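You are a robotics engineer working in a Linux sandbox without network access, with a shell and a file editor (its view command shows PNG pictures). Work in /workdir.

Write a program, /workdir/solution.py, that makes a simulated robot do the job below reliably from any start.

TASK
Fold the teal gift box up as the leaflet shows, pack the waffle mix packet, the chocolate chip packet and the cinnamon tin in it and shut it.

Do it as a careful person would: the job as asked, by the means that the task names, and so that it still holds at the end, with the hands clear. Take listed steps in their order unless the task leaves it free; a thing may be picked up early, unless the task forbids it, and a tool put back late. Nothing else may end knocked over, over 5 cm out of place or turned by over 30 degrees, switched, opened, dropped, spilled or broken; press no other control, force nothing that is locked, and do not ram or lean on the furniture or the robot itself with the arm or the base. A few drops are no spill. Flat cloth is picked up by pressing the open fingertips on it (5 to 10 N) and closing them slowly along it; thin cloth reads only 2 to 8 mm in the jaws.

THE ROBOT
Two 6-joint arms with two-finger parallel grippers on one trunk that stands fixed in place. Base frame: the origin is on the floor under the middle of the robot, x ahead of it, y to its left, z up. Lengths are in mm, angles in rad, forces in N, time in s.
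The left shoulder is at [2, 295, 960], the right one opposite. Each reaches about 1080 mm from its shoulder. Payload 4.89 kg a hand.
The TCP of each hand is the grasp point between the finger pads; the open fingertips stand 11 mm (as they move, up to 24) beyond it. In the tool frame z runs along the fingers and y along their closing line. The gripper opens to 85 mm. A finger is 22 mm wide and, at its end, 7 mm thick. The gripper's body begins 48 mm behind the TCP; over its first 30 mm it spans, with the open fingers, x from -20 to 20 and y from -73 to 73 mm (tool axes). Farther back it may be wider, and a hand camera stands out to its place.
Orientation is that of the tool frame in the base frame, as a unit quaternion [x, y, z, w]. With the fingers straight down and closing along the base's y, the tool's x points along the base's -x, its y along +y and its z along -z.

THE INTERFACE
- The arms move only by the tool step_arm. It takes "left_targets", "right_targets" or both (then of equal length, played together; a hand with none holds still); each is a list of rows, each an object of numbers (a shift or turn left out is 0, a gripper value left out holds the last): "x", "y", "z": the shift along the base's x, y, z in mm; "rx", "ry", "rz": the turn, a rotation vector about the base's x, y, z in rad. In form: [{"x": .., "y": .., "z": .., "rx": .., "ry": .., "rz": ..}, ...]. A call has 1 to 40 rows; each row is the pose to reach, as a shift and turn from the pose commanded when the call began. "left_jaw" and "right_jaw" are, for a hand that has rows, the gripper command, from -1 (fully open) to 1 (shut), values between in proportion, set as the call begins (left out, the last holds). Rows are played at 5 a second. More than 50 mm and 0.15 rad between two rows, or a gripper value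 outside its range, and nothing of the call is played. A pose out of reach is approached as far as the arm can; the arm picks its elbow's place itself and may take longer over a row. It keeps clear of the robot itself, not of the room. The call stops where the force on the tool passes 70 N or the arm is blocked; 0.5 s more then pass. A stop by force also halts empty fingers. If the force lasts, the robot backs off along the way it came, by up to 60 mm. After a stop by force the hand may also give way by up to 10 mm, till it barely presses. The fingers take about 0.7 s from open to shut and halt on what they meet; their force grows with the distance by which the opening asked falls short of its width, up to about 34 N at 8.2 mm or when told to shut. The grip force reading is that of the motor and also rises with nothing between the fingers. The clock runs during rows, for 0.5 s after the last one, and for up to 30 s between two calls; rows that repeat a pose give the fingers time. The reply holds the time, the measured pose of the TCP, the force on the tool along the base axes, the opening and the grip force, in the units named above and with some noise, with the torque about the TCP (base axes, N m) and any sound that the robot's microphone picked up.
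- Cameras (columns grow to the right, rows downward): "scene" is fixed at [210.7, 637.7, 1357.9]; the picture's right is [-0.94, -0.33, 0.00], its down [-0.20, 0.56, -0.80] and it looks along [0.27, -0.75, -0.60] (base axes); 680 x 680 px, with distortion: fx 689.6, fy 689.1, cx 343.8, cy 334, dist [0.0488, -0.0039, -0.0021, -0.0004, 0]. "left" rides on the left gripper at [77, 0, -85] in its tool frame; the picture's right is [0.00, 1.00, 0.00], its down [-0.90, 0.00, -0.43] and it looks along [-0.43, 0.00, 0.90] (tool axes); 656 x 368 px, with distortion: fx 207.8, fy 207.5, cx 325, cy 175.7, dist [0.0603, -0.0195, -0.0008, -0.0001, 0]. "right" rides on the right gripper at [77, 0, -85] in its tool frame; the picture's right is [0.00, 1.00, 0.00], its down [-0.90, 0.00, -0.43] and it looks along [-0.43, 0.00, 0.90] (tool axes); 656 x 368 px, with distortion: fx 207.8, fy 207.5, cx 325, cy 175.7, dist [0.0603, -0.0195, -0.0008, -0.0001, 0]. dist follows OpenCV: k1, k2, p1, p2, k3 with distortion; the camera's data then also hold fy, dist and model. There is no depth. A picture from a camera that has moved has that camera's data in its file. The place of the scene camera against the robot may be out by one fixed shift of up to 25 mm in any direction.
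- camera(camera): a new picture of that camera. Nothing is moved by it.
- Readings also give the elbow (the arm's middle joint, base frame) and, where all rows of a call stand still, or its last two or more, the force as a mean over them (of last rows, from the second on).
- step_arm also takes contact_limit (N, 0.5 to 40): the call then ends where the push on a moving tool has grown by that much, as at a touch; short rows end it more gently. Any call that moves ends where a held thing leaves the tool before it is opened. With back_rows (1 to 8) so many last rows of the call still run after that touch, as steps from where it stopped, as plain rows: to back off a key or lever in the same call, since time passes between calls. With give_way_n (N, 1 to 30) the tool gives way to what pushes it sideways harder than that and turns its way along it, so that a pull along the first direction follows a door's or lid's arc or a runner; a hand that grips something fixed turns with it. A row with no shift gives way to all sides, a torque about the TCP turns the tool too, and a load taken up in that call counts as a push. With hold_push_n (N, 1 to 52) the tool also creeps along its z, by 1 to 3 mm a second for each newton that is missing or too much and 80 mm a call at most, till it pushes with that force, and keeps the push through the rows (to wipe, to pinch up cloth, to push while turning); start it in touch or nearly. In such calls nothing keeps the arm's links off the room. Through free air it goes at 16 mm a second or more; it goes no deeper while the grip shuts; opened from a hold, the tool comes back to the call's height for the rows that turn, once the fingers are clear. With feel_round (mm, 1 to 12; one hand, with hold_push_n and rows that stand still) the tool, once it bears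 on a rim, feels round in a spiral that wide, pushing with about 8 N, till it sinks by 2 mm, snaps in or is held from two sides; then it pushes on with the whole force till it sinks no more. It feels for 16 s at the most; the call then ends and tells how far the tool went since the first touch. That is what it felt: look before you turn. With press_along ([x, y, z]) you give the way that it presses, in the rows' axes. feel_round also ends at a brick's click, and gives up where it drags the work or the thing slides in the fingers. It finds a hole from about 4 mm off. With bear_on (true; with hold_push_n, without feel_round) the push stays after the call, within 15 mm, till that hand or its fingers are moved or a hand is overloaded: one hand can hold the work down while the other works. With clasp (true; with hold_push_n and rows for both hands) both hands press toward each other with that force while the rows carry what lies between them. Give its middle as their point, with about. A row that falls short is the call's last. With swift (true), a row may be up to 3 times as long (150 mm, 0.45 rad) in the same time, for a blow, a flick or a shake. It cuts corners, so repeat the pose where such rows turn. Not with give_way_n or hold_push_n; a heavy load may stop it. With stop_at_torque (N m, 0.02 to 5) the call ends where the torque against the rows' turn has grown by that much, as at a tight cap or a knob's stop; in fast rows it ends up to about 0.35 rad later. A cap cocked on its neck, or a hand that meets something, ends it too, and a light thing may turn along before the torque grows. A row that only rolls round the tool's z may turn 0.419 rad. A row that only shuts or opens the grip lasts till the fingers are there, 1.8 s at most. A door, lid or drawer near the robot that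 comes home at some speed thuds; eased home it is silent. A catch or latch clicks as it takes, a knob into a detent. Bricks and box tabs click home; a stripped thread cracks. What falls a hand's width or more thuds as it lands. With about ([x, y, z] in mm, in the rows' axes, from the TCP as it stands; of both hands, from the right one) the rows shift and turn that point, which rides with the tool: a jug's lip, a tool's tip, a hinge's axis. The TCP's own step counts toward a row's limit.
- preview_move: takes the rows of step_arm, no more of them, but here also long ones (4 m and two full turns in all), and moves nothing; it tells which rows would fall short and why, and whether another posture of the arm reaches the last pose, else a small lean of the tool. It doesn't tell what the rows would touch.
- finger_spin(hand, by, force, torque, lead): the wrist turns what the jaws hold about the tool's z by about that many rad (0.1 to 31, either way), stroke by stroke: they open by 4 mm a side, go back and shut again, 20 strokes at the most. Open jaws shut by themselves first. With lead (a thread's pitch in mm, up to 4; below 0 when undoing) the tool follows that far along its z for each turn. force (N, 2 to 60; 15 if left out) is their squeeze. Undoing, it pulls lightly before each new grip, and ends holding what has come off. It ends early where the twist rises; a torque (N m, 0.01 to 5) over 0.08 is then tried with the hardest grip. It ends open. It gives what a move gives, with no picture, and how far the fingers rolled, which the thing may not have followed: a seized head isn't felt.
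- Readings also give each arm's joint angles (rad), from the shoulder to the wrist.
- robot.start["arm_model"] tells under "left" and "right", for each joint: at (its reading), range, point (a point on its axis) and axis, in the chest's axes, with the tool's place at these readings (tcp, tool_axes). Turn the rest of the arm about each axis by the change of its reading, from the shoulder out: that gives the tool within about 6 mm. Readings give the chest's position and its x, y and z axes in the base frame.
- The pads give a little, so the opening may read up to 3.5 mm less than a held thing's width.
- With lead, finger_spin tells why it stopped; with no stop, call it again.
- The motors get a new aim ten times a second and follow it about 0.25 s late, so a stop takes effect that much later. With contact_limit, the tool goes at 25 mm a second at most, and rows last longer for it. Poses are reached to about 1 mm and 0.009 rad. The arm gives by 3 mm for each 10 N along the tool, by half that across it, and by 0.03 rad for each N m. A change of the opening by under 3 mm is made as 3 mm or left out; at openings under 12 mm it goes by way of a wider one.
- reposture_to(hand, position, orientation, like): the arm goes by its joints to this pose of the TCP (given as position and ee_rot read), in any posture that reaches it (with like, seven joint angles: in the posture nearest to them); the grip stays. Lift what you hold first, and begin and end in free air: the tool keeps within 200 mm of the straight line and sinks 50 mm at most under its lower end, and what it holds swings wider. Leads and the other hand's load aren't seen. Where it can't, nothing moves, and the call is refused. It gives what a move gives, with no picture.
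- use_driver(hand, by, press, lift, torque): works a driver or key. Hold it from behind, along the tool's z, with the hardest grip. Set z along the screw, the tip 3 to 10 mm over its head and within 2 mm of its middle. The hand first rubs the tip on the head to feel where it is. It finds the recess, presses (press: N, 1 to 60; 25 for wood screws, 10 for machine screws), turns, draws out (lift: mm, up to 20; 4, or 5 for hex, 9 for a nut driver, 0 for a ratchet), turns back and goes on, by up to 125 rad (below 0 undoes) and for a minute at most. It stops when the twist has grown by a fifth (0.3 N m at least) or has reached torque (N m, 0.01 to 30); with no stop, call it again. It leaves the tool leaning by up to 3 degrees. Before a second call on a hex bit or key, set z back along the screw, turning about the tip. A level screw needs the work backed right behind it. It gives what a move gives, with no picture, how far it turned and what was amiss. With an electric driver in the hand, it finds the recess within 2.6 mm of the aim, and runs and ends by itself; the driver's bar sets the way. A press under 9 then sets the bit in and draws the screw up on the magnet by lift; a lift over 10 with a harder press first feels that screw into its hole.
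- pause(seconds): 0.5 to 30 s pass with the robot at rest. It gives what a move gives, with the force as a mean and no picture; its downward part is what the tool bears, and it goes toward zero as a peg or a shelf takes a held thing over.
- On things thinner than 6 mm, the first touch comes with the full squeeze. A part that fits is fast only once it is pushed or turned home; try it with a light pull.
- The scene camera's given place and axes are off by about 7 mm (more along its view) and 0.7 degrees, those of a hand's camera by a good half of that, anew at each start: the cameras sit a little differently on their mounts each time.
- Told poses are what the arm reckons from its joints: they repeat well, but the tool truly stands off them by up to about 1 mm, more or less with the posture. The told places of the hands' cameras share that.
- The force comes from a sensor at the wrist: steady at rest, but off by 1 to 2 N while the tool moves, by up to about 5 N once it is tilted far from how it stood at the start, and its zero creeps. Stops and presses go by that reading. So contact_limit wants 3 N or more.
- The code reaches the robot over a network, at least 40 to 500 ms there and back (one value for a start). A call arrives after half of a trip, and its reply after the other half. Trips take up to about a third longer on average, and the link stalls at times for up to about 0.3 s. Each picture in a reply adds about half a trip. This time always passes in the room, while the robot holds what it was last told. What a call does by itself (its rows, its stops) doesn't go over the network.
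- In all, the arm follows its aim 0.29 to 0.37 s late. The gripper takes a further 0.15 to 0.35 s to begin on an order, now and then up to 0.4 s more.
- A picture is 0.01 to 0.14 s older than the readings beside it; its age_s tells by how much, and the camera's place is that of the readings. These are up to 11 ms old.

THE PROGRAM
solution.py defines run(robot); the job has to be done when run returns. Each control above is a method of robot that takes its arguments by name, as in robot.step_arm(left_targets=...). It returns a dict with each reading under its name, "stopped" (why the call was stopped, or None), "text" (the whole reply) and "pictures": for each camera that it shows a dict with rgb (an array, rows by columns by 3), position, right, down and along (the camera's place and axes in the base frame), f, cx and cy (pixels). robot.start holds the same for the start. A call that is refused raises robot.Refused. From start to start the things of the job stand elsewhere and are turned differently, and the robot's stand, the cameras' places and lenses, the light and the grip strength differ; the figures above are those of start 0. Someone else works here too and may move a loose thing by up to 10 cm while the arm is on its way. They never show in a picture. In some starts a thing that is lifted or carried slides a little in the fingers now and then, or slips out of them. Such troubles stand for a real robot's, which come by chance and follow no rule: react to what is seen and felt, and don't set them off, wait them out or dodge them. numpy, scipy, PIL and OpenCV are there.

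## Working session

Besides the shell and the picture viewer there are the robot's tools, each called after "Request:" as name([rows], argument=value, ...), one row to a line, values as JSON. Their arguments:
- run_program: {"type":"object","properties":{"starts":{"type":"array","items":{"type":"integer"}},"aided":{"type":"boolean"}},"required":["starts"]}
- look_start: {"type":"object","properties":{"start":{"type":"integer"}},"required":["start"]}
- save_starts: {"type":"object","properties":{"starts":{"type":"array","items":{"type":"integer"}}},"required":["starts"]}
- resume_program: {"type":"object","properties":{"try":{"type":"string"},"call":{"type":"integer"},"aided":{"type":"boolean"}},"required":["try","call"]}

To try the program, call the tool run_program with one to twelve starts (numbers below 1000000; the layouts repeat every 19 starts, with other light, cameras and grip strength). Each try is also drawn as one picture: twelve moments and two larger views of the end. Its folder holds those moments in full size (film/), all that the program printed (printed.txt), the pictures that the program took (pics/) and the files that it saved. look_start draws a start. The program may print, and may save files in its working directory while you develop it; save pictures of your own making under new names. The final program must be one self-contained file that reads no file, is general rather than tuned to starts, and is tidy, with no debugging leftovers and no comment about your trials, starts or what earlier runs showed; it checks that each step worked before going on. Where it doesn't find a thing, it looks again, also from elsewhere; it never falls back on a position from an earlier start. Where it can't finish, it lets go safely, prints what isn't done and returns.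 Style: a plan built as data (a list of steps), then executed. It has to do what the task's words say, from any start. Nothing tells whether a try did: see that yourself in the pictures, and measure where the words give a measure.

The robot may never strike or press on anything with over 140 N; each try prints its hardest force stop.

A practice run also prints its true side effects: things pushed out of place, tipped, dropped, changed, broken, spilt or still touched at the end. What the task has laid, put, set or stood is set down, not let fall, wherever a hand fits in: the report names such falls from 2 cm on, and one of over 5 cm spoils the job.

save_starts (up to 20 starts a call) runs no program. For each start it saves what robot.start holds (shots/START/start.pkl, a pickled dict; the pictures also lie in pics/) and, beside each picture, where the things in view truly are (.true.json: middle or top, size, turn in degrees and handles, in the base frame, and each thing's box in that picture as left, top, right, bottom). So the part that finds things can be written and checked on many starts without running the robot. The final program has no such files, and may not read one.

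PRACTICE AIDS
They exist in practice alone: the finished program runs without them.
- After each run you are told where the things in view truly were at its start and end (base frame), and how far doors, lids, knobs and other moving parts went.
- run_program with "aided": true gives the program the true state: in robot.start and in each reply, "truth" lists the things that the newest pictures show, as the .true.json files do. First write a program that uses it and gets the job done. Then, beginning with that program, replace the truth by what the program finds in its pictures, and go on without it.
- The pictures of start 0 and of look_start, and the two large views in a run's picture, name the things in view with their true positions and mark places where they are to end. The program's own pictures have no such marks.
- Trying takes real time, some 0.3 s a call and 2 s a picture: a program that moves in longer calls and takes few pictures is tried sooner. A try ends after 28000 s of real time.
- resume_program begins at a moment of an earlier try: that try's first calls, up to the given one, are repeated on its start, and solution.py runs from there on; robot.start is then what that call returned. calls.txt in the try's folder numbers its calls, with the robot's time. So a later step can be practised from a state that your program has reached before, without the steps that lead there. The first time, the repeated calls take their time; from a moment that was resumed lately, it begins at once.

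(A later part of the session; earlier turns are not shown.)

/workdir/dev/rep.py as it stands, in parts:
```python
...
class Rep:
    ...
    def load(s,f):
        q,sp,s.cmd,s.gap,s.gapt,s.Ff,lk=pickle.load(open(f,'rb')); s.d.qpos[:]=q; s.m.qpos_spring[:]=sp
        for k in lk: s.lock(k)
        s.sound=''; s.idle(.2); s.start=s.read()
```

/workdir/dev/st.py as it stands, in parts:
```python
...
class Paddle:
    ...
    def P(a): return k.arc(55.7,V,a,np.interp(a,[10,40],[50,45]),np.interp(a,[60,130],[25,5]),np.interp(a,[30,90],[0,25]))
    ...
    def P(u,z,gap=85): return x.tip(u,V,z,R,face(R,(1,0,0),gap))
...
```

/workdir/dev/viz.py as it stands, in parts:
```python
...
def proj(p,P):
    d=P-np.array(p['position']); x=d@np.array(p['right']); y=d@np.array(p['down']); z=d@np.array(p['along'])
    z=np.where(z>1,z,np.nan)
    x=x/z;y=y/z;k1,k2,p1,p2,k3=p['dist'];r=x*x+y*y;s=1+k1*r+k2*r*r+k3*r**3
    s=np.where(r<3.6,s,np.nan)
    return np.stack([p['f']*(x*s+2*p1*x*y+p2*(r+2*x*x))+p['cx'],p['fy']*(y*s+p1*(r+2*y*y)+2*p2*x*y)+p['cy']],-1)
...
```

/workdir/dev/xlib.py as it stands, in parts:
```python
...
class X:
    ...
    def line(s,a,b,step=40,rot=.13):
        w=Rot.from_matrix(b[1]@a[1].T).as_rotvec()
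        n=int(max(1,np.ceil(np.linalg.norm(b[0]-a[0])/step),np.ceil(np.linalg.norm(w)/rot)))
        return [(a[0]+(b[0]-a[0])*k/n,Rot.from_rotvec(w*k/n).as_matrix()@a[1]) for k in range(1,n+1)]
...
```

```bash
cd /workdir && cat dev/xlib.py
```

```text
import numpy as np, cv2, pickle, time
from scipy.spatial.transform import Rotation as Rot
np.set_printoptions(precision=1,suppress=True,linewidth=200)
def A(*a): return np.array(a,float)
def Rz(a): return Rot.from_euler('z',a,degrees=True).as_matrix()
def Ry(a): return Rot.from_euler('y',a,degrees=True).as_matrix()
def Rx(a): return Rot.from_euler('x',a,degrees=True).as_matrix()
DOWN=np.diag([-1.,1,-1])
class X:
    def __init__(s,robot):
        s.r=robot; s.last=robot.start; s.cmd={}; s.th={}
        for h in('left','right'): s.sync(h)
        s.take(robot.start); s.n=0; s.m=0
    def take(s,o):
        if 'left_position' in o: s.last=o
        t=o.get('truth')
        if t:
            if isinstance(t,dict): t=t.get('things',t)
            s.fresh={x['name'].replace('teal gift box ',''):x for x in t}
            s.th.update(s.fresh)
    def pose(s,h): return np.array(s.last[h+'_position'],float),Rot.from_quat(s.last[h+'_ee_rot']).as_matrix()
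    def F(s,h): return np.array(s.last[h+'_ft_force'],float)
    def sync(s,h):
        p,R=s.pose(h); f=R.T@s.F(h); s.cmd[h]=(p-R@(f*A(.15,.15,.3))*(np.linalg.norm(f)>4)*(not s.last.get('stopped')),R)
    def rows(s,paths,**kw):
        n=max(len(v) for v in paths.values())
        for i0 in range(0,n,40):
            a={}
            for h,P in paths.items():
                p0,R0=s.cmd[h]; P=list(P)+[P[-1]]*(n-len(P)); rr=[]
                for p,R in P[i0:i0+40]:
                    d=p-p0; w=Rot.from_matrix(R@R0.T).as_rotvec()
                    rr.append(dict(x=float(d[0]),y=float(d[1]),z=float(d[2]),rx=float(w[0]),ry=float(w[1]),rz=float(w[2])))
                a[h+'_targets']=rr; s.cmd[h]=P[i0:i0+40][-1]
            o=s.r.step_arm(**a,**kw); s.take(o); s.n+=1
            extra=[l for l in o['text'].split('\n') if not l.startswith(('clock','left_','right_','chest','left joints','right joints','stops so far'))]
            extra=[('touch' if 'changed by as much' in l else l) for l in extra]
            if extra and extra!=['touch']: print('  #',s.ncall(),' | '.join(extra)[:220])
            if o['stopped'] or 'hold_push_n' in kw or 'give_way_n' in kw:
                for h in paths: s.sync(h)
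            else:
                for h in paths:
                    e=s.pose(h)[0]-s.cmd[h][0]
                    if np.linalg.norm(s.F(h))<3 and np.linalg.norm(e)>1.6: print('  resync',h,s.ncall(),e); s.sync(h)
            if o['stopped']: return o
        return o
    def line(s,a,b,step=40,rot=.13):
        w=Rot.from_matrix(b[1]@a[1].T).as_rotvec()
        n=int(max(1,np.ceil(np.linalg.norm(b[0]-a[0])/step),np.ceil(np.linalg.norm(w)/rot)))
        return [(a[0]+(b[0]-a[0])*k/n,Rot.from_rotvec(w*k/n).as_matrix()@a[1]) for k in range(1,n+1)]
    def via(s,h,*pts,step=40):
        c=s.cmd[h]; P=[]
        for q in pts:
            if not isinstance(q,tuple): q=(q,c[1])
            P+=s.line(c,q,step); c=q
        return P
    def go(s,h,*pts,step=40,jaw=None,**kw):
        if jaw is not None: kw[h+'_jaw']=jaw
        P=s.via(h,*pts,step=step); o=s.rows({h:P},**kw)
        if o['stopped'] and 'left the tool' in o['text']: o=s.rows({h:s.via(h,P[-1],step=step)},**kw)
        return o
    def jaw(s,h,j,n=1): return s.rows({h:[s.cmd[h]]*n},**{h+'_jaw':j})
    def cam(s,c,name=None):
        o=s.r.camera(camera=c); s.m+=1; s.take(o); p=o['pictures'][c]
        if name: pickle.dump(dict(p,truth=o.get('truth'),readings={k:v for k,v in s.last.items() if k not in('pictures',)}),open(name+'.pkl','wb'))
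        return p
    def angles(s): return ' '.join(f"{''.join(w[0] for w in n.split())}={t['now']:.0f}" for n,t in sorted(s.fresh.items()) if 'now' in t)
    def frame(s):
        b=s.th['teal gift box']; s.o=A(b['centre'][0],b['centre'][1],740); s.B=Rz(b['yaw']+90)
    def W(s,u,v,z): return s.o+s.B@A(u,v,z)
    def loc(s,h): return s.B.T@(s.pose(h)[0]-s.o)
    def Fl(s,h): return s.B.T@s.F(h)
    def say(s,t,h=None):
        print(f"[{s.n}] t={s.last['clock']:.1f} {t}",*( [h,s.loc(h),'F',s.Fl(h),'gap',s.last[h+'_finger_gap']] if h else []))
    def tip(s,u,v,z,R,off=(0,0,24)):
        R=s.B@R; return (s.W(u,v,z)-R@A(*off),R)
    def tiploc(s,h,off=(0,0,24)):
        p,R=s.pose(h); return s.B.T@(p+R@A(*off)-s.o)
    def rest(s,t=0.5): s.m+=1; s.take(s.r.pause(seconds=t))
    def ncall(s): return s.n+s.m
    def mF(s,h): return s.B.T@np.array(s.last.get(h+'_mean force',s.last[h+'_ft_force']))
    def shift(s,h,*d,**kw): return s.go(h,s.cmd[h][0]+s.B@A(*d),**kw)
    def box(s):
        b=s.th['teal gift box']; return s.B.T@(A(*b['centre'])-s.o),b['yaw'],b.get('tilt')
    def touch(s,h,u,v,R,off=(0,0,24),z=6,jaw=None,high=80):
        s.go(h,s.tip(u,v,high,R,off),s.tip(u,v,z+20,R,off),s.tip(u,v,z+6,R,off),s.tip(u,v,z,R,off),jaw=jaw)
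        s.go(h,s.tip(u,v,-6,R,off),contact_limit=3,step=1.5)
        return s.tiploc(h,off)[2]
    def bear(s,h,n=25,rows=4):
        return s.rows({h:[s.cmd[h]]*rows},hold_push_n=n,bear_on=True)
    def ang(s,*names,cams=('scene','right','left')):
        got={}
        for c in cams:
            s.cam(c); got.update({n:s.fresh[n]['now'] for n in names if n in s.fresh})
            if len(got)==len(names): break
        return [got.get(n) for n in names]
    def edge_lift(s,h,B,hinge,L,V,amax=40,N=8,high=200,RR=None,half=7,log=None):
        """B: rotation about z; flap lies toward -x of B, hinge at x=-hinge"""
        if RR is None: RR=B@Rz(90)@DOWN
        def T(u,z): p=B@A(u,V,z); return s.tip(*p,RR)
        u=-hinge-L-half
        p=B@A(u-6,V,0)
        z0=s.touch(h,p[0],p[1],RR,jaw=1,high=high)
        s.go(h,T(u-6,z0),T(u-3,z0),step=2); s.rest(); f0=(B.T@s.mF(h))[0]
        s.go(h,T(u+8,z0),contact_limit=4,step=1)
        u0=(B.T@s.tiploc(h))[0]+1.5
        for k in range(6):
            s.rows({h:[T(u0,z0)]*3}); f=f0-(B.T@s.mF(h))[0]
            if f>N-1: break
            u0+=min(2,(N-f)/3+.3)
        s.say(f'edge {u0-u:.1f} z0 {z0:.1f} f {f:.1f} k {k}',h)
        P=[T(u0+L*(1-np.cos(t)),z0+L*np.sin(t)) for t in np.radians(np.linspace(0,amax,int(amax/3)+1))]
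        if log:
            for i in range(0,len(P),3): s.rows({h:P[i:i+3]}); print(s.ang(*log,cams=(h,'scene')),s.tiploc(h),s.Fl(h))
        else: s.rows({h:P})
```

```bash
cd /workdir && cat dev/st_037.py
```

```text
OPEN=(0,0,11)
def opn(gap): return 1-gap/42.5
def tipz(gap): return 11+np.sqrt(57.5**2-(37-(85-gap)/2)**2)-44
def mirR(R,s): M=np.diag([1.,s,1]); return M@R@M
def hand(s): return 'left' if s>0 else 'right'
def hold(x,h,u,v,R,gap=85,n=35,high=120,z=6):
    off=(0,0,tipz(gap))
    x.touch(h,u,v,R,off,z=z,jaw=opn(gap),high=high)
    x.rows({h:[x.cmd[h]]*4},hold_push_n=n,bear_on=True,press_along=[0,0,-1])
def unhold(x,h,up=110):
    x.sync(h); x.shift(h,0,0,up,jaw=-1)
def lift(x,h,B,hinge,L,V,RR,amax=48,N=6,high=130,keep=True):
    """edge lies toward -x of B; closed finger's outer face"""
    E=np.append(RR.T[:2,0]*7,24); T=lambda u,z:x.tip(*(B@A(u,V,z)),B@Ry(1)@RR,E); at=lambda:B.T@x.tiploc(h,E)
    u=-hinge-L
    x.go(h,T(u-6,high),T(u-6,26),T(u-6,11),T(u-6,5),jaw=1)
    x.go(h,T(u-6,-5),contact_limit=3,step=1.5); z0=at()[2]; f0=B.T@x.Fl(h)
    x.go(h,T(u+7,z0),contact_limit=4,step=1.2); e=at()[0]; u0=e+1.5
    for k in range(8):
        x.rows({h:[T(u0,z0)]*3}); f=f0-B.T@x.mF(h)
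        if f[0]>N-1: break
        u0+=min(1.7,(N-f[0])/3+.3)
    q=at()
    x.rows({h:[T(u0+L*(1-np.cos(t)),z0+L*np.sin(t)) for t in np.radians(np.linspace(0,amax,int(amax/3)+1))[1:]]},**(dict(hold_push_n=N,press_along=list(x.B@B[:,0])) if keep else {}))
    print(f'  edge {e-u:.1f} cmd {u0-u:.1f} meas {q[0]-u:.1f} z0 {z0:.1f} {q[2]:.1f} k {k}',f,'end',f0-B.T@x.Fl(h),at()-A(q[0]+L*(1-np.cos(np.radians(amax))),V,z0+L*np.sin(np.radians(amax))))
    return q[0]-u
class Paddle:
    """inner face of an open finger, pushing toward +x of B"""
    def __init__(s,x,h,B,RR,gap=85):
        s.x,s.h,s.B,s.RR=x,h,B,RR; s.E=np.append(RR.T[:2,0]*-gap/2,tipz(gap))
    def T(s,u,v,z,lean=0,side=0): return s.x.tip(*(s.B@A(u,v,z)),s.B@Rx(side)@Ry(-lean)@s.RR,s.E)
    def arc(s,hinge,V,a,r,lean,side=0):
        t=np.radians(a); return s.T(-hinge-r*np.cos(t)-np.sin(t),V,1+r*np.sin(t)-np.cos(t),lean,side)
def front(x,over=146,chk=lambda *t:0):
    hold(x,'left',22,35,DOWN,gap=85,n=40,high=150)
    V=-50; R=Rz(90)@DOWN; h='right'
    lift(x,h,np.eye(3),55.7,58.3,V,R,high=150); chk('lift',('right',))
    k=Paddle(x,h,np.eye(3),R)
    x.shift(h,-20,0,25); x.go(h,k.T(-135,V,45,25),k.T(-125,V,8,25),jaw=-1); chk('free',('right',))
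    def P(a): return k.arc(55.7,V,a,np.interp(a,[10,40],[50,45]),np.interp(a,[60,130],[25,5]),np.interp(a,[30,90],[0,25]))
    x.rows({h:[P(a) for a in np.linspace(8,90,14)]}); chk('90',('right',))
    x.rows({h:[P(a) for a in np.linspace(90,25,8)]}); chk('free',('right',))
    x.rows({h:[P(a) for a in np.linspace(25,over,20)]}); chk('over')
    x.rows({h:[P(a) for a in np.linspace(over,60,10)]}); chk('free',('right',))
def mkchk(x,cams=('scene','right','left')):
    def chk(t,cams=cams):
        got={}; F=[x.Fl(h) for h in('left','right')]
        for c in cams: x.cam(c); got.update(x.fresh)
        b=x.box()
        print(f'[{x.ncall()}] {t}:',b[0],b[1]+90,b[2],' '.join(f"{''.join(w[0] for w in n.split())}={q['now']:.0f}" for n,q in sorted(got.items()) if abs(q.get('now',0))>.6),'| F',*F)
    return chk
def ori(a=0,c=0,roll=0): return Rx(-c)@Ry(a)@Rz(roll)@DOWN
def about(x,pose,pt,Rl):
    Rw=x.B@Rl@x.B.T; c=x.W(*pt); return (c+Rw@(pose[0]-c),Rw@pose[1])
def face(R,d,gap):
    """tool offset of the inner-face tip of the finger that lies toward d"""
    return A(0,np.sign(R[:,1]@A(*d))*gap/2,tipz(gap))
def grip_front(x,s,V=40):
    h=hand(s); R=ori(0,0,-90*s)
    x.go(h,x.tip(-60,s*V,130,R),x.tip(-60,s*V,70,R),jaw=opn(50))
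    x.go(h,x.tip(-58,s*V,35,R),x.tip(-55.7,s*V,24,R),step=20)
    x.jaw(h,1)
def lidpt(b,l,d,n=0):
    b,a=np.radians(b),np.radians(b+l)
    return A(55.7+58.2*np.cos(b)+d*np.cos(a)+n*np.sin(a),.9+58.2*np.sin(b)+d*np.sin(a)-n*np.cos(a))
def lidpose(x,b,l,V,roll,d=97):
    u,z=lidpt(b,l,d); return x.tip(u,V,z,ori(90-b-l,0,roll))
def back(x,chk,V=-50):
    h='right'
    x.go(h,x.tip(0,-200,200,ori(0,0,90)),x.tip(270,-120,130,ori(30,0,90)))
    unhold(x,'left',110)
    grip_front(x,1)
    p0=x.cmd['left']; T=lambda t:about(x,p0,(0,137.5,3.3),Rx(-t))
    x.rows({'left':[T(t) for t in(3,6,9,12,14)]})
    R=ori(30,0,90); ax=A(.5,.866)
    def P(u,z,gap=85): return x.tip(u,V,z,R,face(R,(1,0,0),gap))
    x.go(h,P(292,50),P(284,8),step=20,jaw=-1); x.go(h,P(257,8),step=10); chk('under',(h,'scene'))
    x.rows({'left':[T(t) for t in(10,6,3,0)]})
    E=lambda a,w:P(*(lidpt(.3*a,.7*a,162,1)-w*ax))
    x.rows({h:[E(a,np.interp(a,[15,60],[38,48])) for a in np.linspace(15,57,12)]}); chk('up',(h,'scene'))
    p,R=lidpose(x,16,44,V,90,d=92); n=x.B@A(.866,0,-.5)
    for g,back in((50,8),(20,4),(8,0)):
        x.rows({h:[(p-n*g/2-R[:,2]*back,R)]*2},right_jaw=opn(g))
    chk('narrow',(h,'scene'))
    x.rows({h:[(p,R)]*4},right_jaw=1); chk('gripped',(h,'scene'))
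    x.jaw('left',opn(50)); x.shift('left',0,0,90)
    hold(x,'left',0,178,ori(0,10,-90),gap=70,n=30); chk('held')
    x.rows({h:[lidpose(x,b,np.interp(b,[16,50,90],[44,10,0]),V,90,d=91) for b in np.linspace(16,90,14)]}); chk('b 90')
    x.rows({h:[x.cmd[h]]*4},hold_push_n=6); d=x.tiploc(h)[2]-59.1; print('d',d,x.Fl(h))
    L=lambda b:np.interp(b,[90,110,146],[0,-15,-28])
    for b0,b1 in((90,120),(120,146),(146,86)):
        x.rows({h:[lidpose(x,b,L(b),V,90,d=d-1.5) for b in np.linspace(b0,b1,8)]}); chk(f'b {b1}')
    return d
def ear(x,s,e,b,chk,over=165,rho=35):
    """s side (+1 left), e end (-1 front, +1 back), b wall angle"""
    h=hand(s)
    def P(g,back=0,up=0):
        bb=np.radians(b); w=A(e*np.cos(bb),0,np.sin(bb)); n=A(-e*np.sin(bb),0,np.cos(bb)); out=A(0,s,0)
        t=np.radians(g); d=np.cos(t)*out+np.sin(t)*n; o=-np.cos(t)*n+np.sin(t)*out
        R=ori(e*np.interp(g,[0,25,80,130],[16,2,-20,-24] if e>0 else [8,2,-8,-14]),s*np.interp(g,[70,130],[38,15] if e>0 else [18,12]),-90*s)
        reach=9*abs(o@R[:,0])+8*abs(o@R[:,1]); hz=(11 if e>0 else 16)+10*max(0,np.sin(t))
        p=A(e*55.7,s*88.5,1)+rho*d+(reach+1+back)*o+hz*w; p[2]=hz
        return x.tip(*(p-up*R[:,2]),R)
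    x.go(h,P(-10,12,100),P(-10,12),jaw=1)
    o=x.rows({h:[P(g) for g in np.linspace(-10,over,18)]}); chk('ear over',(h,'scene')); assert not o['stopped']
    x.rows({h:[P(g) for g in np.linspace(over,70,9)]+[P(70,4,k) for k in(35,70,110)]}); chk('ear free',(h,'scene'))
def wallpose(x,s,b,V=50,r=24):
    t=np.radians(b); return x.tip(-55.7-r*np.cos(t),s*V,r*np.sin(t),ori(b-90,s*0,-90*s))
def grip_front(x,s,V=50,b=90):
    h=hand(s); p,R=wallpose(x,s,b,V)
    x.go(h,(p+x.B@A(-5,0,110),R),(p+x.B@A(-5,0,45),R),jaw=opn(50))
    x.go(h,(p+x.B@A(-3,0,10),R),(p,R),step=20)
    x.jaw(h,1)
def ungrip(x,h,up=110): x.jaw(h,opn(40)); x.shift(h,0,0,up)
def press_ears(x,s,chk):
    h=hand(s); R=ori(0,0,-90*s); T=lambda z,g:x.tip(0,s*89,z,R,(0,0,tipz(g)))
    x.go(h,x.tip(-25,s*89,110,R),T(70,76),jaw=opn(76))
    x.go(h,T(55,76),contact_limit=3,step=1.5); print('  z',x.tiploc(h,(0,0,tipz(76))))
    for g,z in((62,58),(48,55.5),(36,52.5),(26,50)):
        x.rows({h:[T(z,g)]*3},**{h+'_jaw':opn(g)}); chk(f'ears {g}',(h,'scene'))
    x.rows({h:[x.cmd[h]]*4},hold_push_n=15,bear_on=True,press_along=[0,0,-1]); print('  z',x.tiploc(h,(0,0,tipz(26)))); chk('pressed')
def side(x,s,chk,tilt=11,first=True):
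    """the other hand holds the box; t is measured inward from the side hinge"""
    h,o=hand(s),hand(-s); p0=x.cmd[o]; T=lambda t:about(x,p0,(0,-s*90.8,0),Rx(s*t))
    def P(t,z,c,gap=0,f=0):
        R=ori(0,s*c); return x.tip(0,s*(90.8-t),z,R,face(R,(0,-s*f,0),gap) if f else (0,0,24))
    x.go(h,P(-140,110,45),P(-135,12,45),jaw=1)
    x.rows({o:[T(t) for t in np.linspace(0,tilt,4)]})
    x.go(h,P(-104,9,45),P(-102,24,45),step=12)
    x.rows({o:[T(t) for t in np.linspace(tilt,0,4)]})
    arc=lambda a:P(*np.interp(a,[13,25,45,65,85],[104,98,87,79,77])*A(-np.cos(np.radians(a)),np.sin(np.radians(a))),45)
    x.rows({h:[arc(a) for a in np.linspace(13,83,14)]})
    if first:
        x.rows({h:[arc(a) for a in np.linspace(83,25,7)]+[P(-100,25,45)]}); chk('creased',(h,'scene'))
        ungrip(x,o,70); press_ears(x,-s,chk)
        x.rows({h:[arc(a) for a in np.linspace(20,83,12)]})
    chk('up',(h,'scene'))
    for t,z,c,g in((-5,64,45,22),(-3,48,45,48),(-2,36,32,50),(-2,25,18,42),(-2,17,8,26),(-1.5,15,0,12)):
        q=P(t,z,c,g,-1); x.rows({h:x.line(x.cmd[h],q,step=8)+[q]},**{h+'_jaw':opn(g)}); chk(f'gap {g}',(h,'scene'))
    x.rows({h:[P(2.4,15,0)]*4},**{h+'_jaw':1}); chk('pinch')
def press_home(x,s,chk,release=None):
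    h=hand(s); x.go(h,x.tip(10,s*89,22,ori(-15)),x.tip(28,s*89,26,ori(-43))); x.jaw(h,opn(5))
    if release: release()
    o=x.go(h,x.tip(28,s*89,11,ori(-43)),step=1.5,contact_limit=9); n=o['text'].count('click'); print(x.tiploc(h),x.Fl(h))
    for k in range(14):
        if n>=2 or x.Fl(h)[2]>55: break
        o=x.shift(h,0,0,-1.6); n+=o['text'].count('click')
    print('clicks',n,k,x.tiploc(h),x.Fl(h)); chk('home')
    x.shift(h,0,0,6); x.jaw(h,opn(40)); x.go(h,x.tip(10,s*89,30,ori(-15)),x.tip(-10,s*89,25,ori(0)))
def side(x,s,chk,tilt=11,first=True):
    h,o=hand(s),hand(-s); p0=x.cmd[o]; T=lambda t:about(x,p0,(0,-s*90.8,0),Rx(s*t))
    def P(t,z,c,gap=0,f=0):
        R=ori(0,s*c); return x.tip(0,s*(90.8-t),z,R,face(R,(0,-s*f,0),gap) if f else (0,0,24))
    x.go(h,P(-140,110,45),P(-135,12,45),jaw=1)
    x.rows({o:[T(t) for t in np.linspace(0,tilt,4)]})
    x.go(h,P(-104,9,45),P(-102,24,45),step=12)
    x.rows({o:[T(t) for t in np.linspace(tilt,0,4)]})
    arc=lambda a:P(*np.interp(a,[13,25,45,65,85],[104,98,87,79,77])*A(-np.cos(np.radians(a)),np.sin(np.radians(a))),45)
    x.rows({h:[arc(a) for a in np.linspace(13,83,14)]})
    if first:
        x.rows({h:[arc(a) for a in np.linspace(83,25,7)]+[P(-100,25,45)]}); chk('creased',(h,'scene'))
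        ungrip(x,o,70); press_ears(x,-s,chk)
        x.rows({h:[arc(a) for a in np.linspace(20,83,12)]})
    chk('up',(h,'scene'))
    for t,z,c,g in((-5,64,45,22),(-3,48,45,48),(-2,36,32,50),(-2,25,18,42),(-2,17,8,26),(-3,15,0,13)):
        q=P(t,z,c,g,-1); x.rows({h:x.line(x.cmd[h],q,step=8)+[q]},**{h+'_jaw':opn(g)}); chk(f'gap {g}',(h,'scene'))
    press_home(x,s,chk,(lambda:unhold(x,o,30)) if first else None)
def carry(x,h,o,yaw):
    p,R=x.cmd[h]; loc=x.B.T@(p-x.o); Rl=x.B.T@R; x.o=A(*o,740); x.B=Rz(yaw); q=x.o+x.B@loc
    x.go(h,p+A(0,0,3),(q+A(0,0,3),x.B@Rl),(q,x.B@Rl),step=15)
BW=88.7
def dirv(a): a=np.radians(a); return A(np.cos(a),0,np.sin(a))
HINGE=A(55.7,0,.9)+58.2*dirv(BW)
def top_grip(x,s,chk,V=45,l0=-4):
    h=hand(s); R=ori(0,0,-90*s); u0=(HINGE+130*dirv(BW+l0))[0]; u=HINGE[0]
    x.go(h,x.tip(u0,s*V,250,R),x.tip(u0,s*V,160,R),jaw=-1)
    x.jaw(h,opn(13)); x.go(h,x.tip(u,s*V,156,R))
    x.go(h,x.tip(u,s*V,140,R),contact_limit=3,step=1.5); d=x.tiploc(h)[2]-HINGE[2]
    x.jaw(h,1); x.rows({h:[x.cmd[h]]*4},hold_push_n=15,bear_on=True); print('d',d,x.tiploc(h),x.Fl(h)); chk('top',(h,'scene'))
    return d
def wing(x,s,chk,over=178,r=33):
    h=hand(s)
    def P(w,back=0):
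        t=np.radians(w); d=A(-np.sin(t),s*np.cos(t),0); o=A(np.cos(t),s*np.sin(t),0)
        R=Rz(-s*np.interp(w,[0,170],[25,-35]))@ori(0,s*50)
        reach=11*abs(o@R[:,0])+7*abs(o@R[:,1])+.9
        return x.tip(*(HINGE+A(0,s*82.4,70)+r*d+(reach+back)*o),R)
    p,R=P(-5,12); x.go(h,(p+x.B@A(0,s*60,60),R),(p+x.B@A(0,s*45,0),R),(p,R),jaw=1)
    x.rows({h:[P(w) for w in np.linspace(-5,90,9)]}); chk('w 90',(h,'scene'))
    x.rows({h:[P(w) for w in np.linspace(90,165,8)]}); chk('w 165',(h,'scene'))
    for k in (172,178,183,188):
        x.rows({h:[P(k)]*2}); chk(f'w {k}',(h,'scene'))
        if abs(x.Fl(h)[0])>6: break
    p,R=P(80,6); x.rows({h:[P(w) for w in np.linspace(170,80,9)]+[(p+x.B@A(0,s*35,0),R),(p+x.B@A(0,s*70,20),R)]}); chk('w free',(h,'scene'))
def hold_top(x,s,n=15):
    h=hand(s); R=ori(0,s*20,-90*s)
    x.go(h,x.tip(-15,s*125,110,R),x.tip(-15,s*96,72,R),jaw=1)
    x.go(h,x.tip(-15,s*96,50,R),contact_limit=3,step=1.5)
    x.rows({h:[x.cmd[h]]*4},hold_push_n=n,bear_on=True,press_along=[0,0,-1]); print('top',x.tiploc(h))
def tuck(x,s,chk,d,V=45,over=112,lb=-28):
    h=hand(s); x.sync(h); x.jaw(h,opn(13))
    def P(l,t,r=8,dz=0): return x.tip(*(HINGE+109.7*dirv(BW+l)+r*dirv(BW+l+t)+A(0,s*V,dz)),ori(90-BW-l-t,0,-90*s))
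    x.go(h,P(1.3,0)); x.jaw(h,1)
    for a,b in((0,.5),(.5,1)):
        x.rows({h:[P(1.3+(lb-1.3)*f,over*f) for f in np.linspace(a,b,8)]}); chk('twist')
    x.rows({h:[P(lb+(-12-lb)*f,over+(58-over)*f) for f in np.linspace(0,1,8)]})
    x.jaw(h,opn(35)); x.go(h,P(-12,58,75)); chk('tuck free')
def shut(x,s,chk,V=30,gap=60):
    h=hand(s); ty=A(0,s*V,0)
    def one(l,d,lean,f,g=gap,back=0):
        R=ori(lean,0,-90*s); n=dirv(BW+l-90); Y=R[:,1]*np.sign(R[0,1])*f
        out=max(0,-7*(Y@n))
        return x.tip(*(HINGE+d*dirv(BW+l)+(1+back+out)*n+ty),R,face(R,(f,0,0),g))
    def vee(l,t,b,g=gap):
        c=np.cos(np.radians(t)); a=-b*c+np.sqrt(g*g-b*b*(1-c*c)); C=HINGE+109.7*dirv(BW+l)
        pa=C-a*dirv(BW+l)+dirv(BW+l-90); pb=C+b*dirv(BW+l+t)+dirv(BW+l+t-90)
        lean=np.degrees(np.arctan2(pb[2]-pa[2],pa[0]-pb[0])); R=ori(lean,0,-90*s)
        return x.tip(*((pa+pb)/2+ty),R,(0,0,tipz(g)))
    p,R=one(-25,88,35,-1); x.go(h,x.tip(20,s*V,270,ori(0,0,-90*s)),(p+A(0,0,110),R),(p,R),jaw=opn(gap)); chk('behind',(h,'scene'))
    x.rows({h:[one(l,88,35,-1) for l in np.linspace(-25,25,7)]}); chk('l 25',(h,'scene'))
    x.rows({h:[one(l,88,35,-1) for l in np.linspace(25,54,7)]}); chk('l 54')
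    x.go(h,one(54,88,37,1),step=15); chk('slid',(h,'scene'))
    x.go(h,vee(54,50,45)); 
    for t0,t1 in((50,80),(80,109)):
        x.rows({h:[vee(54,t,np.interp(t,[50,109],[45,32])) for t in np.linspace(t0,t1,6)]}); chk(f'tau {t1}')
    x.rows({h:[vee(l,109,32) for l in np.linspace(54,69,5)]}); chk('in')
    x.rows({h:[one(69,75,0,1,85)]*3},**{h+'_jaw':-1}); chk('opened',(h,'scene'))
    x.rows({h:[one(l,np.interp(l,[69,80],[75,95]),0,1,85) for l in np.linspace(69,87,7)]}); chk('down',(h,'scene'))
    x.go(h,one(98,95,0,1,85),contact_limit=8,step=1.5); chk('pressed')
    x.shift(h,0,0,90); chk('free')
```

```bash
cd /workdir && cat dev/e.py dev/viz.py mk.sh; ls runs | tail -30; ls runs/038_start19; ls; sed -n 1,175p dev/rep.py | head -60
```

```text
def run(robot):
    x=X(robot); x.o=A(0,0,0); x.B=np.eye(3); pics={}
    def V(cx,cy,cz,roll,tilt=0):
        R=Rz(roll)@Ry(tilt)@DOWN; return (A(cx,cy,cz)-R@A(77,0,-85),R)
    def both(l,r): x.rows({'left':x.via('left',l),'right':x.via('right',r)})
    def cam(c,n): pics[n]=x.cam(c)
    LH,RH=V(480,420,1150,-90),V(480,-380,1150,90)
    both(V(480,150,1150,-90),RH); cam('left','L2'); cam('right','R1')
    both(LH,V(480,-110,1150,90)); cam('left','L1'); cam('right','R2')
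    x.go('right',RH); cam('scene','S')
    x.frame(); c=x.W(50,0,0); x.o=A(0,0,0); x.B=np.eye(3)
    for h,s,H in(('left',1,LH),('right',-1,RH)):
        x.go(h,V(c[0]-30,c[1],1020,0,12)); cam(h,h[0].upper()+'3')
        x.go(h,V(c[0],c[1]-s*30,1020,90*s,12)); cam(h,h[0].upper()+'4')
        x.go(h,V(c[0],c[1],1100,0,0))
        for n in (['waffle mix packet'] if s>0 else ['chocolate chip packet','cinnamon tin']):
            t=x.th[n]; roll=0 if 'tin' in n else (t['yaw']+90)%180-90
            p=A(*t['centre'][:2],870); R=Rz(roll)@DOWN
            x.go(h,(p+A(0,0,90),R),(p,R)); cam(h,n[:3]); x.shift(h,0,0,90)
        x.go(h,H)
    pickle.dump(dict(pics=pics,truth=x.th),open('data.pkl','wb'))
import pickle,numpy as np,cv2,json,glob,os
def proj(p,P):
    d=P-np.array(p['position']); x=d@np.array(p['right']); y=d@np.array(p['down']); z=d@np.array(p['along'])
    z=np.where(z>1,z,np.nan)
    x=x/z;y=y/z;k1,k2,p1,p2,k3=p['dist'];r=x*x+y*y;s=1+k1*r+k2*r*r+k3*r**3
    s=np.where(r<3.6,s,np.nan)
    return np.stack([p['f']*(x*s+2*p1*x*y+p2*(r+2*x*x))+p['cx'],p['fy']*(y*s+p1*(r+2*y*y)+2*p2*x*y)+p['cy']],-1)
def rect(p,o,ex,ey,xr,yr,s=2,grid=20):
    xs=np.arange(xr[0],xr[1],1/s); ys=np.arange(yr[0],yr[1],1/s)
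    P=o+xs[None,:,None]*ex+ys[:,None,None]*ey
    q=np.nan_to_num(proj(p,P),nan=-99).astype(np.float32)
    im=cv2.remap(np.ascontiguousarray(p['rgb'][...,::-1]),q[...,0],q[...,1],cv2.INTER_CUBIC)
    if grid:
        ov=im.copy()
        for a in range(int(np.ceil(xr[0]/grid))*grid,xr[1],grid):
            cv2.line(ov,(int((a-xr[0])*s),0),(int((a-xr[0])*s),im.shape[0]),(255,255,255),1); cv2.putText(im,str(a),(int((a-xr[0])*s)+1,10),0,.33,(0,255,255),1);cv2.putText(ov,str(a),(int((a-xr[0])*s)+1,10),0,.33,(0,255,255),1)
        for a in range(int(np.ceil(yr[0]/grid))*grid,yr[1],grid):
            cv2.line(ov,(0,int((a-yr[0])*s)),(im.shape[1],int((a-yr[0])*s)),(255,255,255),1); cv2.putText(im,str(a),(0,int((a-yr[0])*s)-1),0,.33,(0,255,255),1);cv2.putText(ov,str(a),(0,int((a-yr[0])*s)-1),0,.33,(0,255,255),1)
        im=cv2.addWeighted(im,.75,ov,.25,0)
    return im
def load(f):
    if f.endswith('.pkl'): return pickle.load(open(f,'rb'))
    p=json.load(open(f[:-4]+'.json')); p['rgb']=cv2.imread(f)[...,::-1]; return p
cat dev/xlib.py dev/st.py dev/e.py > solution.py; python3 -m py_compile solution.py
020_start8
021_start8
022_start8
023_start8
024_start8
025_start8
026_start8
027_start8
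028_start8
029_start8
030_start8
031_start8
032_start8
033_start8
034_start8
035_start8
036_start8
037_start8
038_start19
038_start20
038_start22
038_start25
038_start28
038_start29
038_start31
038_start32
038_start33
038_start35
038_start36
038_start37
calls.txt
data.pkl
film
film.png
pics
printed.txt
solution.py
__pycache__
dev
mk.sh
pics
runs
shots
solution.py
start0
tmp
"""My own rough replica of blank + grippers, for offline path checks only."""
import numpy as np, mujoco, cv2, collections, pickle
from scipy.spatial.transform import Rotation as Rot
from scipy.spatial import ConvexHull
T=1.7
def mir(p): return [(u,-v) for u,v in p]
def sym(p): return p+mir(p[::-1])
EAR=[(59,88.5),(59,133),(63,137.5),(98,137.5),(112,113),(112.5,88.5)]
WING=[(116,82.4),(119,93),(128,105),(145,119),(165,131.5),(204,131.5),(222.5,82.4)]
PAN={'floor':(None,None,None,sym([(-55.7,90.8),(55.7,90.8)]),0),
 'front wall':('floor',(-55.7,0),(0,1),sym([(-114,88.5),(-55.7,88.5)]),177),
 'back wall':('floor',(55.7,0),(0,-1),sym([(55.7,88.5),(113.9,88.5)]),177),
 'lid':('back wall',(113.9,0),(0,-1),sym([(113.9,82.4),(223.6,82.4)]),165),
 'tuck flap':('lid',(223.6,0),(0,-1),sym([(223.6,78),(261,78),(271,73),(276,62)]),156)}
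for n,s in(('left',1),('right',-1)):
    m=lambda p:[(u,s*v) for u,v in p]
    PAN[n+' front ear']=('front wall',(0,s*88.5),(s,0),m([(-u,v) for u,v in EAR]),54)
    PAN[n+' back ear']=('back wall',(0,s*88.5),(s,0),m(EAR),54)
    PAN[n+' outer wall']=('floor',(0,s*90.8),(s,0),m([(-57.5,90.8),(57.5,90.8),(57.5,148.7),(-57.5,148.7)]),113)
    PAN[n+' wall top']=(n+' outer wall',(0,s*148.7),(s,0),m([(-54.5,148.7),(54.5,148.7),(54.5,153.5),(-54.5,153.5)]),109)
    PAN[n+' inner wall']=(n+' wall top',(0,s*153.5),(s,0),m([(-54.5,153.5),(54.5,153.5),(52,210),(-52,210)]),109)
    PAN[n+' lid wing']=('lid',(0,s*82.4),(s,0),m(WING),107)
def prism(p,a,b,ax):
    return [np.insert(np.array(q,float),ax,t) for q in p for t in(a,b)]
def bar(a,b,w):
    a,b=np.array(a,float),np.array(b,float); return [c+w*np.array([np.cos(t),np.sin(t)]) for c in(a,b) for t in np.arange(8)*np.pi/4]
ITEMS={'waffle mix packet':((80,44,18),.035),'chocolate chip packet':((70,36,17),.025),'cinnamon tin':((40,40,17),.015)}
class Rep:
    class Refused(Exception): pass
    def __init__(s,pos=(400,0),head=0,frac=.65,kk=.42,dens=.42,items=None):
        s.frac=frac; meshes=[]; s.verts={}
        def mesh(n,V,extra):
            V=np.array(V,float); n=n.replace(' ','_'); s.verts[n]=V
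            meshes.append(f'<mesh name="{n}" vertex="{" ".join(f"{c/1e3:.6f}" for c in V.ravel())}"/>')
            return f'<geom name="{n}" type="mesh" mesh="{n}" {extra}/>'
        def body(n):
            par,piv,ax,poly,L=PAN[n]; nn=n.replace(' ','_')
            g=mesh(n,prism(poly,-T/2,T/2,2),f'density="{dens/T*1e3}" friction=".37" contype="1" conaffinity="7"')
            if par is None: hd=f'<body name="{nn}" pos="{pos[0]/1e3} {pos[1]/1e3} {(740+T/2)/1e3}" euler="0 0 {head}"><freejoint name="floor"/>'
            else: hd=f'<body name="{nn}"><joint name="{nn}" pos="{piv[0]/1e3} {piv[1]/1e3} 0" axis="{ax[0]} {ax[1]} 0" stiffness="{kk*L/1e3}" damping="{kk*L/1e3*.04}" armature="2e-6" range="-100 178"/>'
            return hd+g+''.join(body(c) for c in PAN if PAN[c][0]==n)+'</body>'
        X=body('floor'); eq=''; act=''
        for h,ct in(('left',2),('right',4)):
            ex=f'contype="{ct}" conaffinity="{7-ct}" friction=".55" priority="1" mass=".02"'
            cyl=[(37.5*np.cos(t),37.5*np.sin(t)) for t in np.arange(12)*np.pi/6]
            g=mesh(h+'.body',prism(cyl,-190,-97,2),ex)+mesh(h+'.wrist',prism([(1.35*a,1.35*b) for a,b in cyl],-300,-190,2),ex)
            g+=mesh(h+'.palm',prism([(-20,-46),(20,-46),(40,-80),(37,-97),(-37,-97),(-40,-80)],-15,15,0),ex)
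            g+=mesh(h+'.block',prism([(-55,-116),(-28,-116),(-28,-80),(-55,-80)],-18,18,1),ex)
            g+=mesh(h+'.cam',prism([(60,-89),(86,-79),(96,-100),(70,-111)],-15,15,1),ex)+mesh(h+'.arm',prism(bar((37,-117),(70,-102),5),-6,6,1),ex)
            for k,sg in(('p',1),('m',-1)):
                M=lambda p:[(sg*y,z) for y,z in p]
                J=lambda n,y,z,d:f'<joint name="{h}{k}{n}" pos="0 {sg*y/1e3} {z/1e3}" axis="{sg*d} 0 0" armature=".002" damping=".2"/>'
                g+='<body gravcomp="1">'+J(0,13.2,-77.5,1)+mesh(f'{h}.knuckle{k}',prism(M(bar((13.2,-77.5),(50.2,-33.5),6)),-18,18,0),ex)
                g+='<body gravcomp="1">'+J(1,50.2,-33.5,-1)+mesh(f'{h}.pad{k}',prism(M([(42.5,-26.5),(49,-26.5),(49,11),(42.5,11)]),-11,11,0),ex)
                g+=mesh(f'{h}.back{k}',prism(M([(49,-26.5),(56,-26.5),(54,4),(49,6)]),-10,10,0),ex)
                g+=mesh(f'{h}.heel{k}',prism(M([(45,-27),(58,-26),(73,-33),(73,-44),(45,-38)]),-14,14,0),ex)+'</body></body>'
                g+='<body gravcomp="1">'+J(2,30.6,-83.5,1)+mesh(f'{h}.driver{k}',prism(M(bar((30.6,-83.5),(62.1,-85),5)),-7,7,0),ex)
                g+='<body gravcomp="1">'+J(3,62.1,-87.5,-1)+mesh(f'{h}.coupler{k}',prism(M(bar((62.1,-84),(68.2,-40),5.5)),-17,17,0),ex)+'</body></body>'
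                for n in range(4): act+=f'<position joint="{h}{k}{n}" kp="{(25,60,25,25)[n]}"/>'
            y=.3 if h=='left' else -.3
```

```bash
cd /workdir && cat > tmp/m.py <<'E'
import pickle,sys,cv2,numpy as np
st=sys.argv[1]
d=pickle.load(open(f'runs/038_start{st}/data.pkl','rb')); P=d['pics']
g=lambda n:P[n]['rgb'][...,::-1]
im=np.vstack([np.hstack([g(a),g(b)]) for a,b in(('L1','L2'),('R1','R2'),('L3','R4'),('waf','cin'))])
cv2.imwrite('tmp/m.png',im)
for k,v in d['truth'].items(): print(k,{a:b for a,b in v.items() if a not in('name','box')})
E
python3 tmp/m.py 19 | cut -c1-260
```

```text
teal gift box {'centre': [413.0, -146.0, 741.0], 'size': [181.0, 112.0, 2.0], 'yaw': -75.0, 'tilt': 0, 'foot_top_z': [740.0, 742.0]}
waffle mix packet {'centre': [510.0, 244.0, 749.0], 'size': [80.0, 44.0, 18.0], 'yaw': -50.0, 'tilt': 0, 'foot_top_z': [740.0, 758.0]}
inside {'top': [416.0, -145.0, 742.0], 'size': [142.0, 86.0], 'yaw': -75.0}
chocolate chip packet {'centre': [576.0, -267.0, 750.0], 'size': [70.0, 36.0, 17.0], 'yaw': -40.0, 'tilt': 2, 'foot_top_z': [740.0, 759.0]}
cinnamon tin {'centre': [707.0, -268.0, 748.0], 'size': [40.0, 40.0, 17.0], 'yaw': 135.0, 'tilt': 0, 'foot_top_z': [740.0, 757.0]}
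gift box leaflet {'centre': [799.0, 3.0, 873.0], 'size': [420.0, 193.0, 265.0], 'yaw': -89.0, 'tilt': 0, 'foot_top_z': [740.0, 1005.0]}
right inner wall {'centre': [461.0, -322.0, 741.0], 'handles': [[467.0, -342.0, 741.0]], 'moves': 'turns', 'axis': [-0.96, -0.27, 0.0], 'pivot': [453.0, -294.0, 741.0], 'now': -0.0, 'shut_open': [90.0, 0.0]}
tomato slice {'centre': [580.0, 424.0, 752.0], 'size': [48.0, 48.0, 10.0], 'yaw': -98.0, 'tilt': 0, 'foot_top_z': [747.0, 757.0]}
right wall top {'centre': [453.0, -292.0, 741.0], 'moves': 'turns', 'axis': [-0.96, -0.27, 0.0], 'pivot': [452.0, -289.0, 741.0], 'now': -0.0, 'shut_open': [90.0, 0.0]}
left lid wing {'centre': [549.0, 0.0, 741.0], 'handles': [[555.0, 23.0, 741.0]], 'moves': 'turns', 'axis': [0.96, 0.27, 0.0], 'pivot': [552.0, -22.0, 741.0], 'now': 0.0, 'shut_open': [90.0, 0.0]}
sausage patty {'centre': [497.0, 424.0, 753.0], 'size': [50.0, 50.0, 12.0], 'yaw': -98.0, 'tilt': 0, 'foot_top_z': [747.0, 759.0]}
right outer wall {'centre': [444.0, -262.0, 741.0], 'moves': 'turns', 'axis': [-0.96, -0.27, 0.0], 'pivot': [437.0, -234.0, 741.0], 'now': -0.0, 'shut_open': [90.0, 0.0]}
right back ear {'centre': [523.0, -233.0, 741.0], 'handles': [[524.0, -252.0, 741.0]], 'moves': 'turns', 'axis': [-0.96, -0.27, 0.0], 'pivot': [518.0, -208.0, 741.0], 'now': -0.0, 'shut_open': [90.0, 0.0]}
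right front ear {'centre': [362.0, -277.0, 741.0], 'handles': [[371.0, -295.0, 741.0]], 'moves': 'turns', 'axis': [-0.96, -0.27, 0.0], 'pivot': [354.0, -254.0, 741.0], 'now': -0.0, 'shut_open': [90.0, 0.0]}
left back ear {'centre': [463.0, -15.0, 741.0], 'handles': [[454.0, 3.0, 741.0]], 'moves': 'turns', 'axis': [0.96, 0.27, 0.0], 'pivot': [471.0, -38.0, 741.0], 'now': 0.0, 'shut_open': [90.0, 0.0]}
tuck flap {'centre': [653.0, -79.0, 741.0], 'handles': [[671.0, -75.0, 741.0]], 'moves': 'turns', 'axis': [0.27, -0.96, 0.0], 'pivot': [628.0, -86.0, 741.0], 'now': -0.0, 'shut_open': [90.0, 0.0]}
left inner wall {'centre': [364.0, 30.0, 741.0], 'handles': [[358.0, 50.0, 741.0]], 'moves': 'turns', 'axis': [0.96, 0.27, 0.0], 'pivot': [372.0, 2.0, 741.0], 'now': 0.0, 'shut_open': [90.0, 0.0]}
left wall top {'centre': [372.0, 0.0, 741.0], 'moves': 'turns', 'axis': [0.96, 0.27, 0.0], 'pivot': [373.0, -3.0, 741.0], 'now': 0.0, 'shut_open': [90.0, 0.0]}
left outer wall {'centre': [381.0, -30.0, 741.0], 'moves': 'turns', 'axis': [0.96, 0.27, 0.0], 'pivot': [388.0, -58.0, 741.0], 'now': -0.0, 'shut_open': [90.0, 0.0]}
right lid wing {'centre': [605.0, -201.0, 741.0], 'handles': [[621.0, -217.0, 741.0]], 'moves': 'turns', 'axis': [-0.96, -0.27, 0.0], 'pivot': [596.0, -181.0, 741.0], 'now': 0.0, 'shut_open': [90.0, 0.0]}
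cheese square {'centre': [414.0, 341.0, 751.0], 'size': [40.0, 40.0, 9.0], 'yaw': -87.0, 'tilt': 0, 'foot_top_z': [747.0, 756.0]}
filling platter {'centre': [456.0, 382.0, 743.0], 'size': [152.0, 328.0, 7.0], 'yaw': -90.0, 'tilt': 0, 'foot_top_z': [740.0, 747.0]}
back wall {'centre': [495.0, -123.0, 741.0], 'moves': 'turns', 'axis': [0.27, -0.96, 0.0], 'pivot': [466.0, -131.0, 741.0], 'now': -0.0, 'shut_open': [90.0, 0.0]}
lid {'centre': [575.0, -101.0, 741.0], 'moves': 'turns', 'axis': [0.27, -0.96, 0.0], 'pivot': [522.0, -116.0, 741.0], 'now': 0.0, 'shut_open': [90.0, 0.0]}
front wall {'centre': [331.0, -169.0, 741.0], 'moves': 'turns', 'axis': [-0.27, 0.96, 0.0], 'pivot': [359.0, -161.0, 741.0], 'now': 0.0, 'shut_open': [90.0, 0.0]}
left front ear {'centre': [302.0, -59.0, 741.0], 'handles': [[301.0, -40.0, 741.0]], 'moves': 'turns', 'axis': [0.96, 0.27, 0.0], 'pivot': [307.0, -84.0, 741.0], 'now': -0.0, 'shut_open': [90.0, 0.0]}
egg round {'centre': [331.0, 341.0, 753.0], 'size': [51.0, 51.0, 13.0], 'yaw': -87.0, 'tilt': 0, 'foot_top_z': [747.0, 760.0]}
```

View /workdir/tmp/m.png

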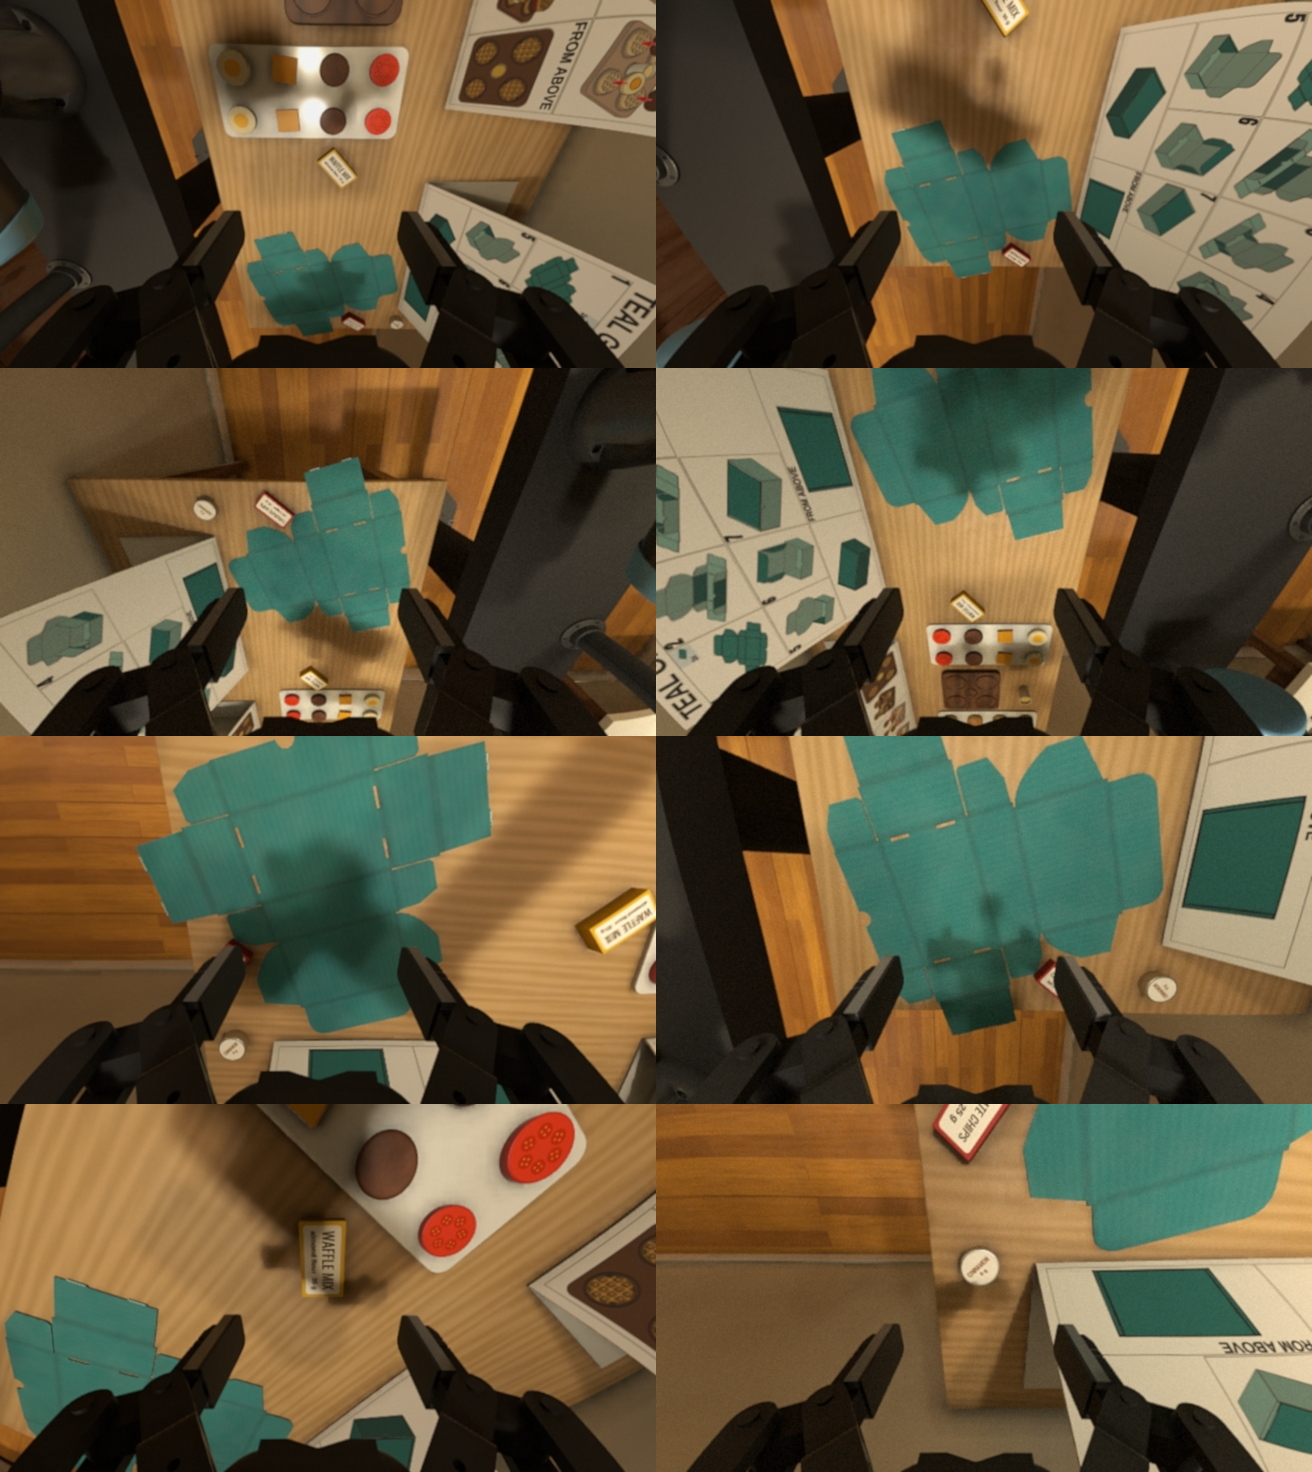

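```bash
cd /workdir && cat > tmp/m.py <<'E'
import pickle,sys,cv2,numpy as np
sys.path.insert(0,'dev'); from viz import *
ims=[]
for st in (19,20,22,25,28,29,31,32,33,35,36,37):
    d=pickle.load(open(f'runs/038_start{st}/data.pkl','rb')); P=d['pics']
    xs=np.arange(950,100,-2.5); ys=np.arange(560,-480,-2.5)
    G=np.stack([*np.meshgrid(xs,ys,indexing='ij'),np.full((len(xs),len(ys)),740.)],-1)
    best=np.full(G.shape[:2],1e9); out=np.zeros(G.shape,np.uint8)
    for n in('L1','L2','R1','R2'):
        p=P[n]; q=np.nan_to_num(proj(p,G),nan=-99).astype(np.float32)
        ok=(q[...,0]>0)&(q[...,0]<655)&(q[...,1]>0)&((q[...,1]<200)|((q[...,1]<300)&(abs(q[...,0]-325)<68)))
        dd=np.linalg.norm(G-p['position'],axis=-1); ok&=dd<best; best[ok]=dd[ok]
        out[ok]=cv2.remap(np.ascontiguousarray(p['rgb'][...,::-1]),q[...,0],q[...,1],cv2.INTER_LINEAR)[ok]
    for y in(-200,0,200): cv2.line(out,(int((560-y)/2.5),330),(int((560-y)/2.5),340),(255,255,255))
    for x in(200,400,600,800): cv2.line(out,(0,int((950-x)/2.5)),(10,int((950-x)/2.5)),(255,255,255))
    cv2.putText(out,str(st),(5,20),0,.7,(0,255,255),2); ims.append(out)
cv2.imwrite('tmp/m.png',np.vstack([np.hstack(ims[i:i+4]) for i in(0,4,8)]))
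E
python3 tmp/m.py
```

```text
(no output)
```

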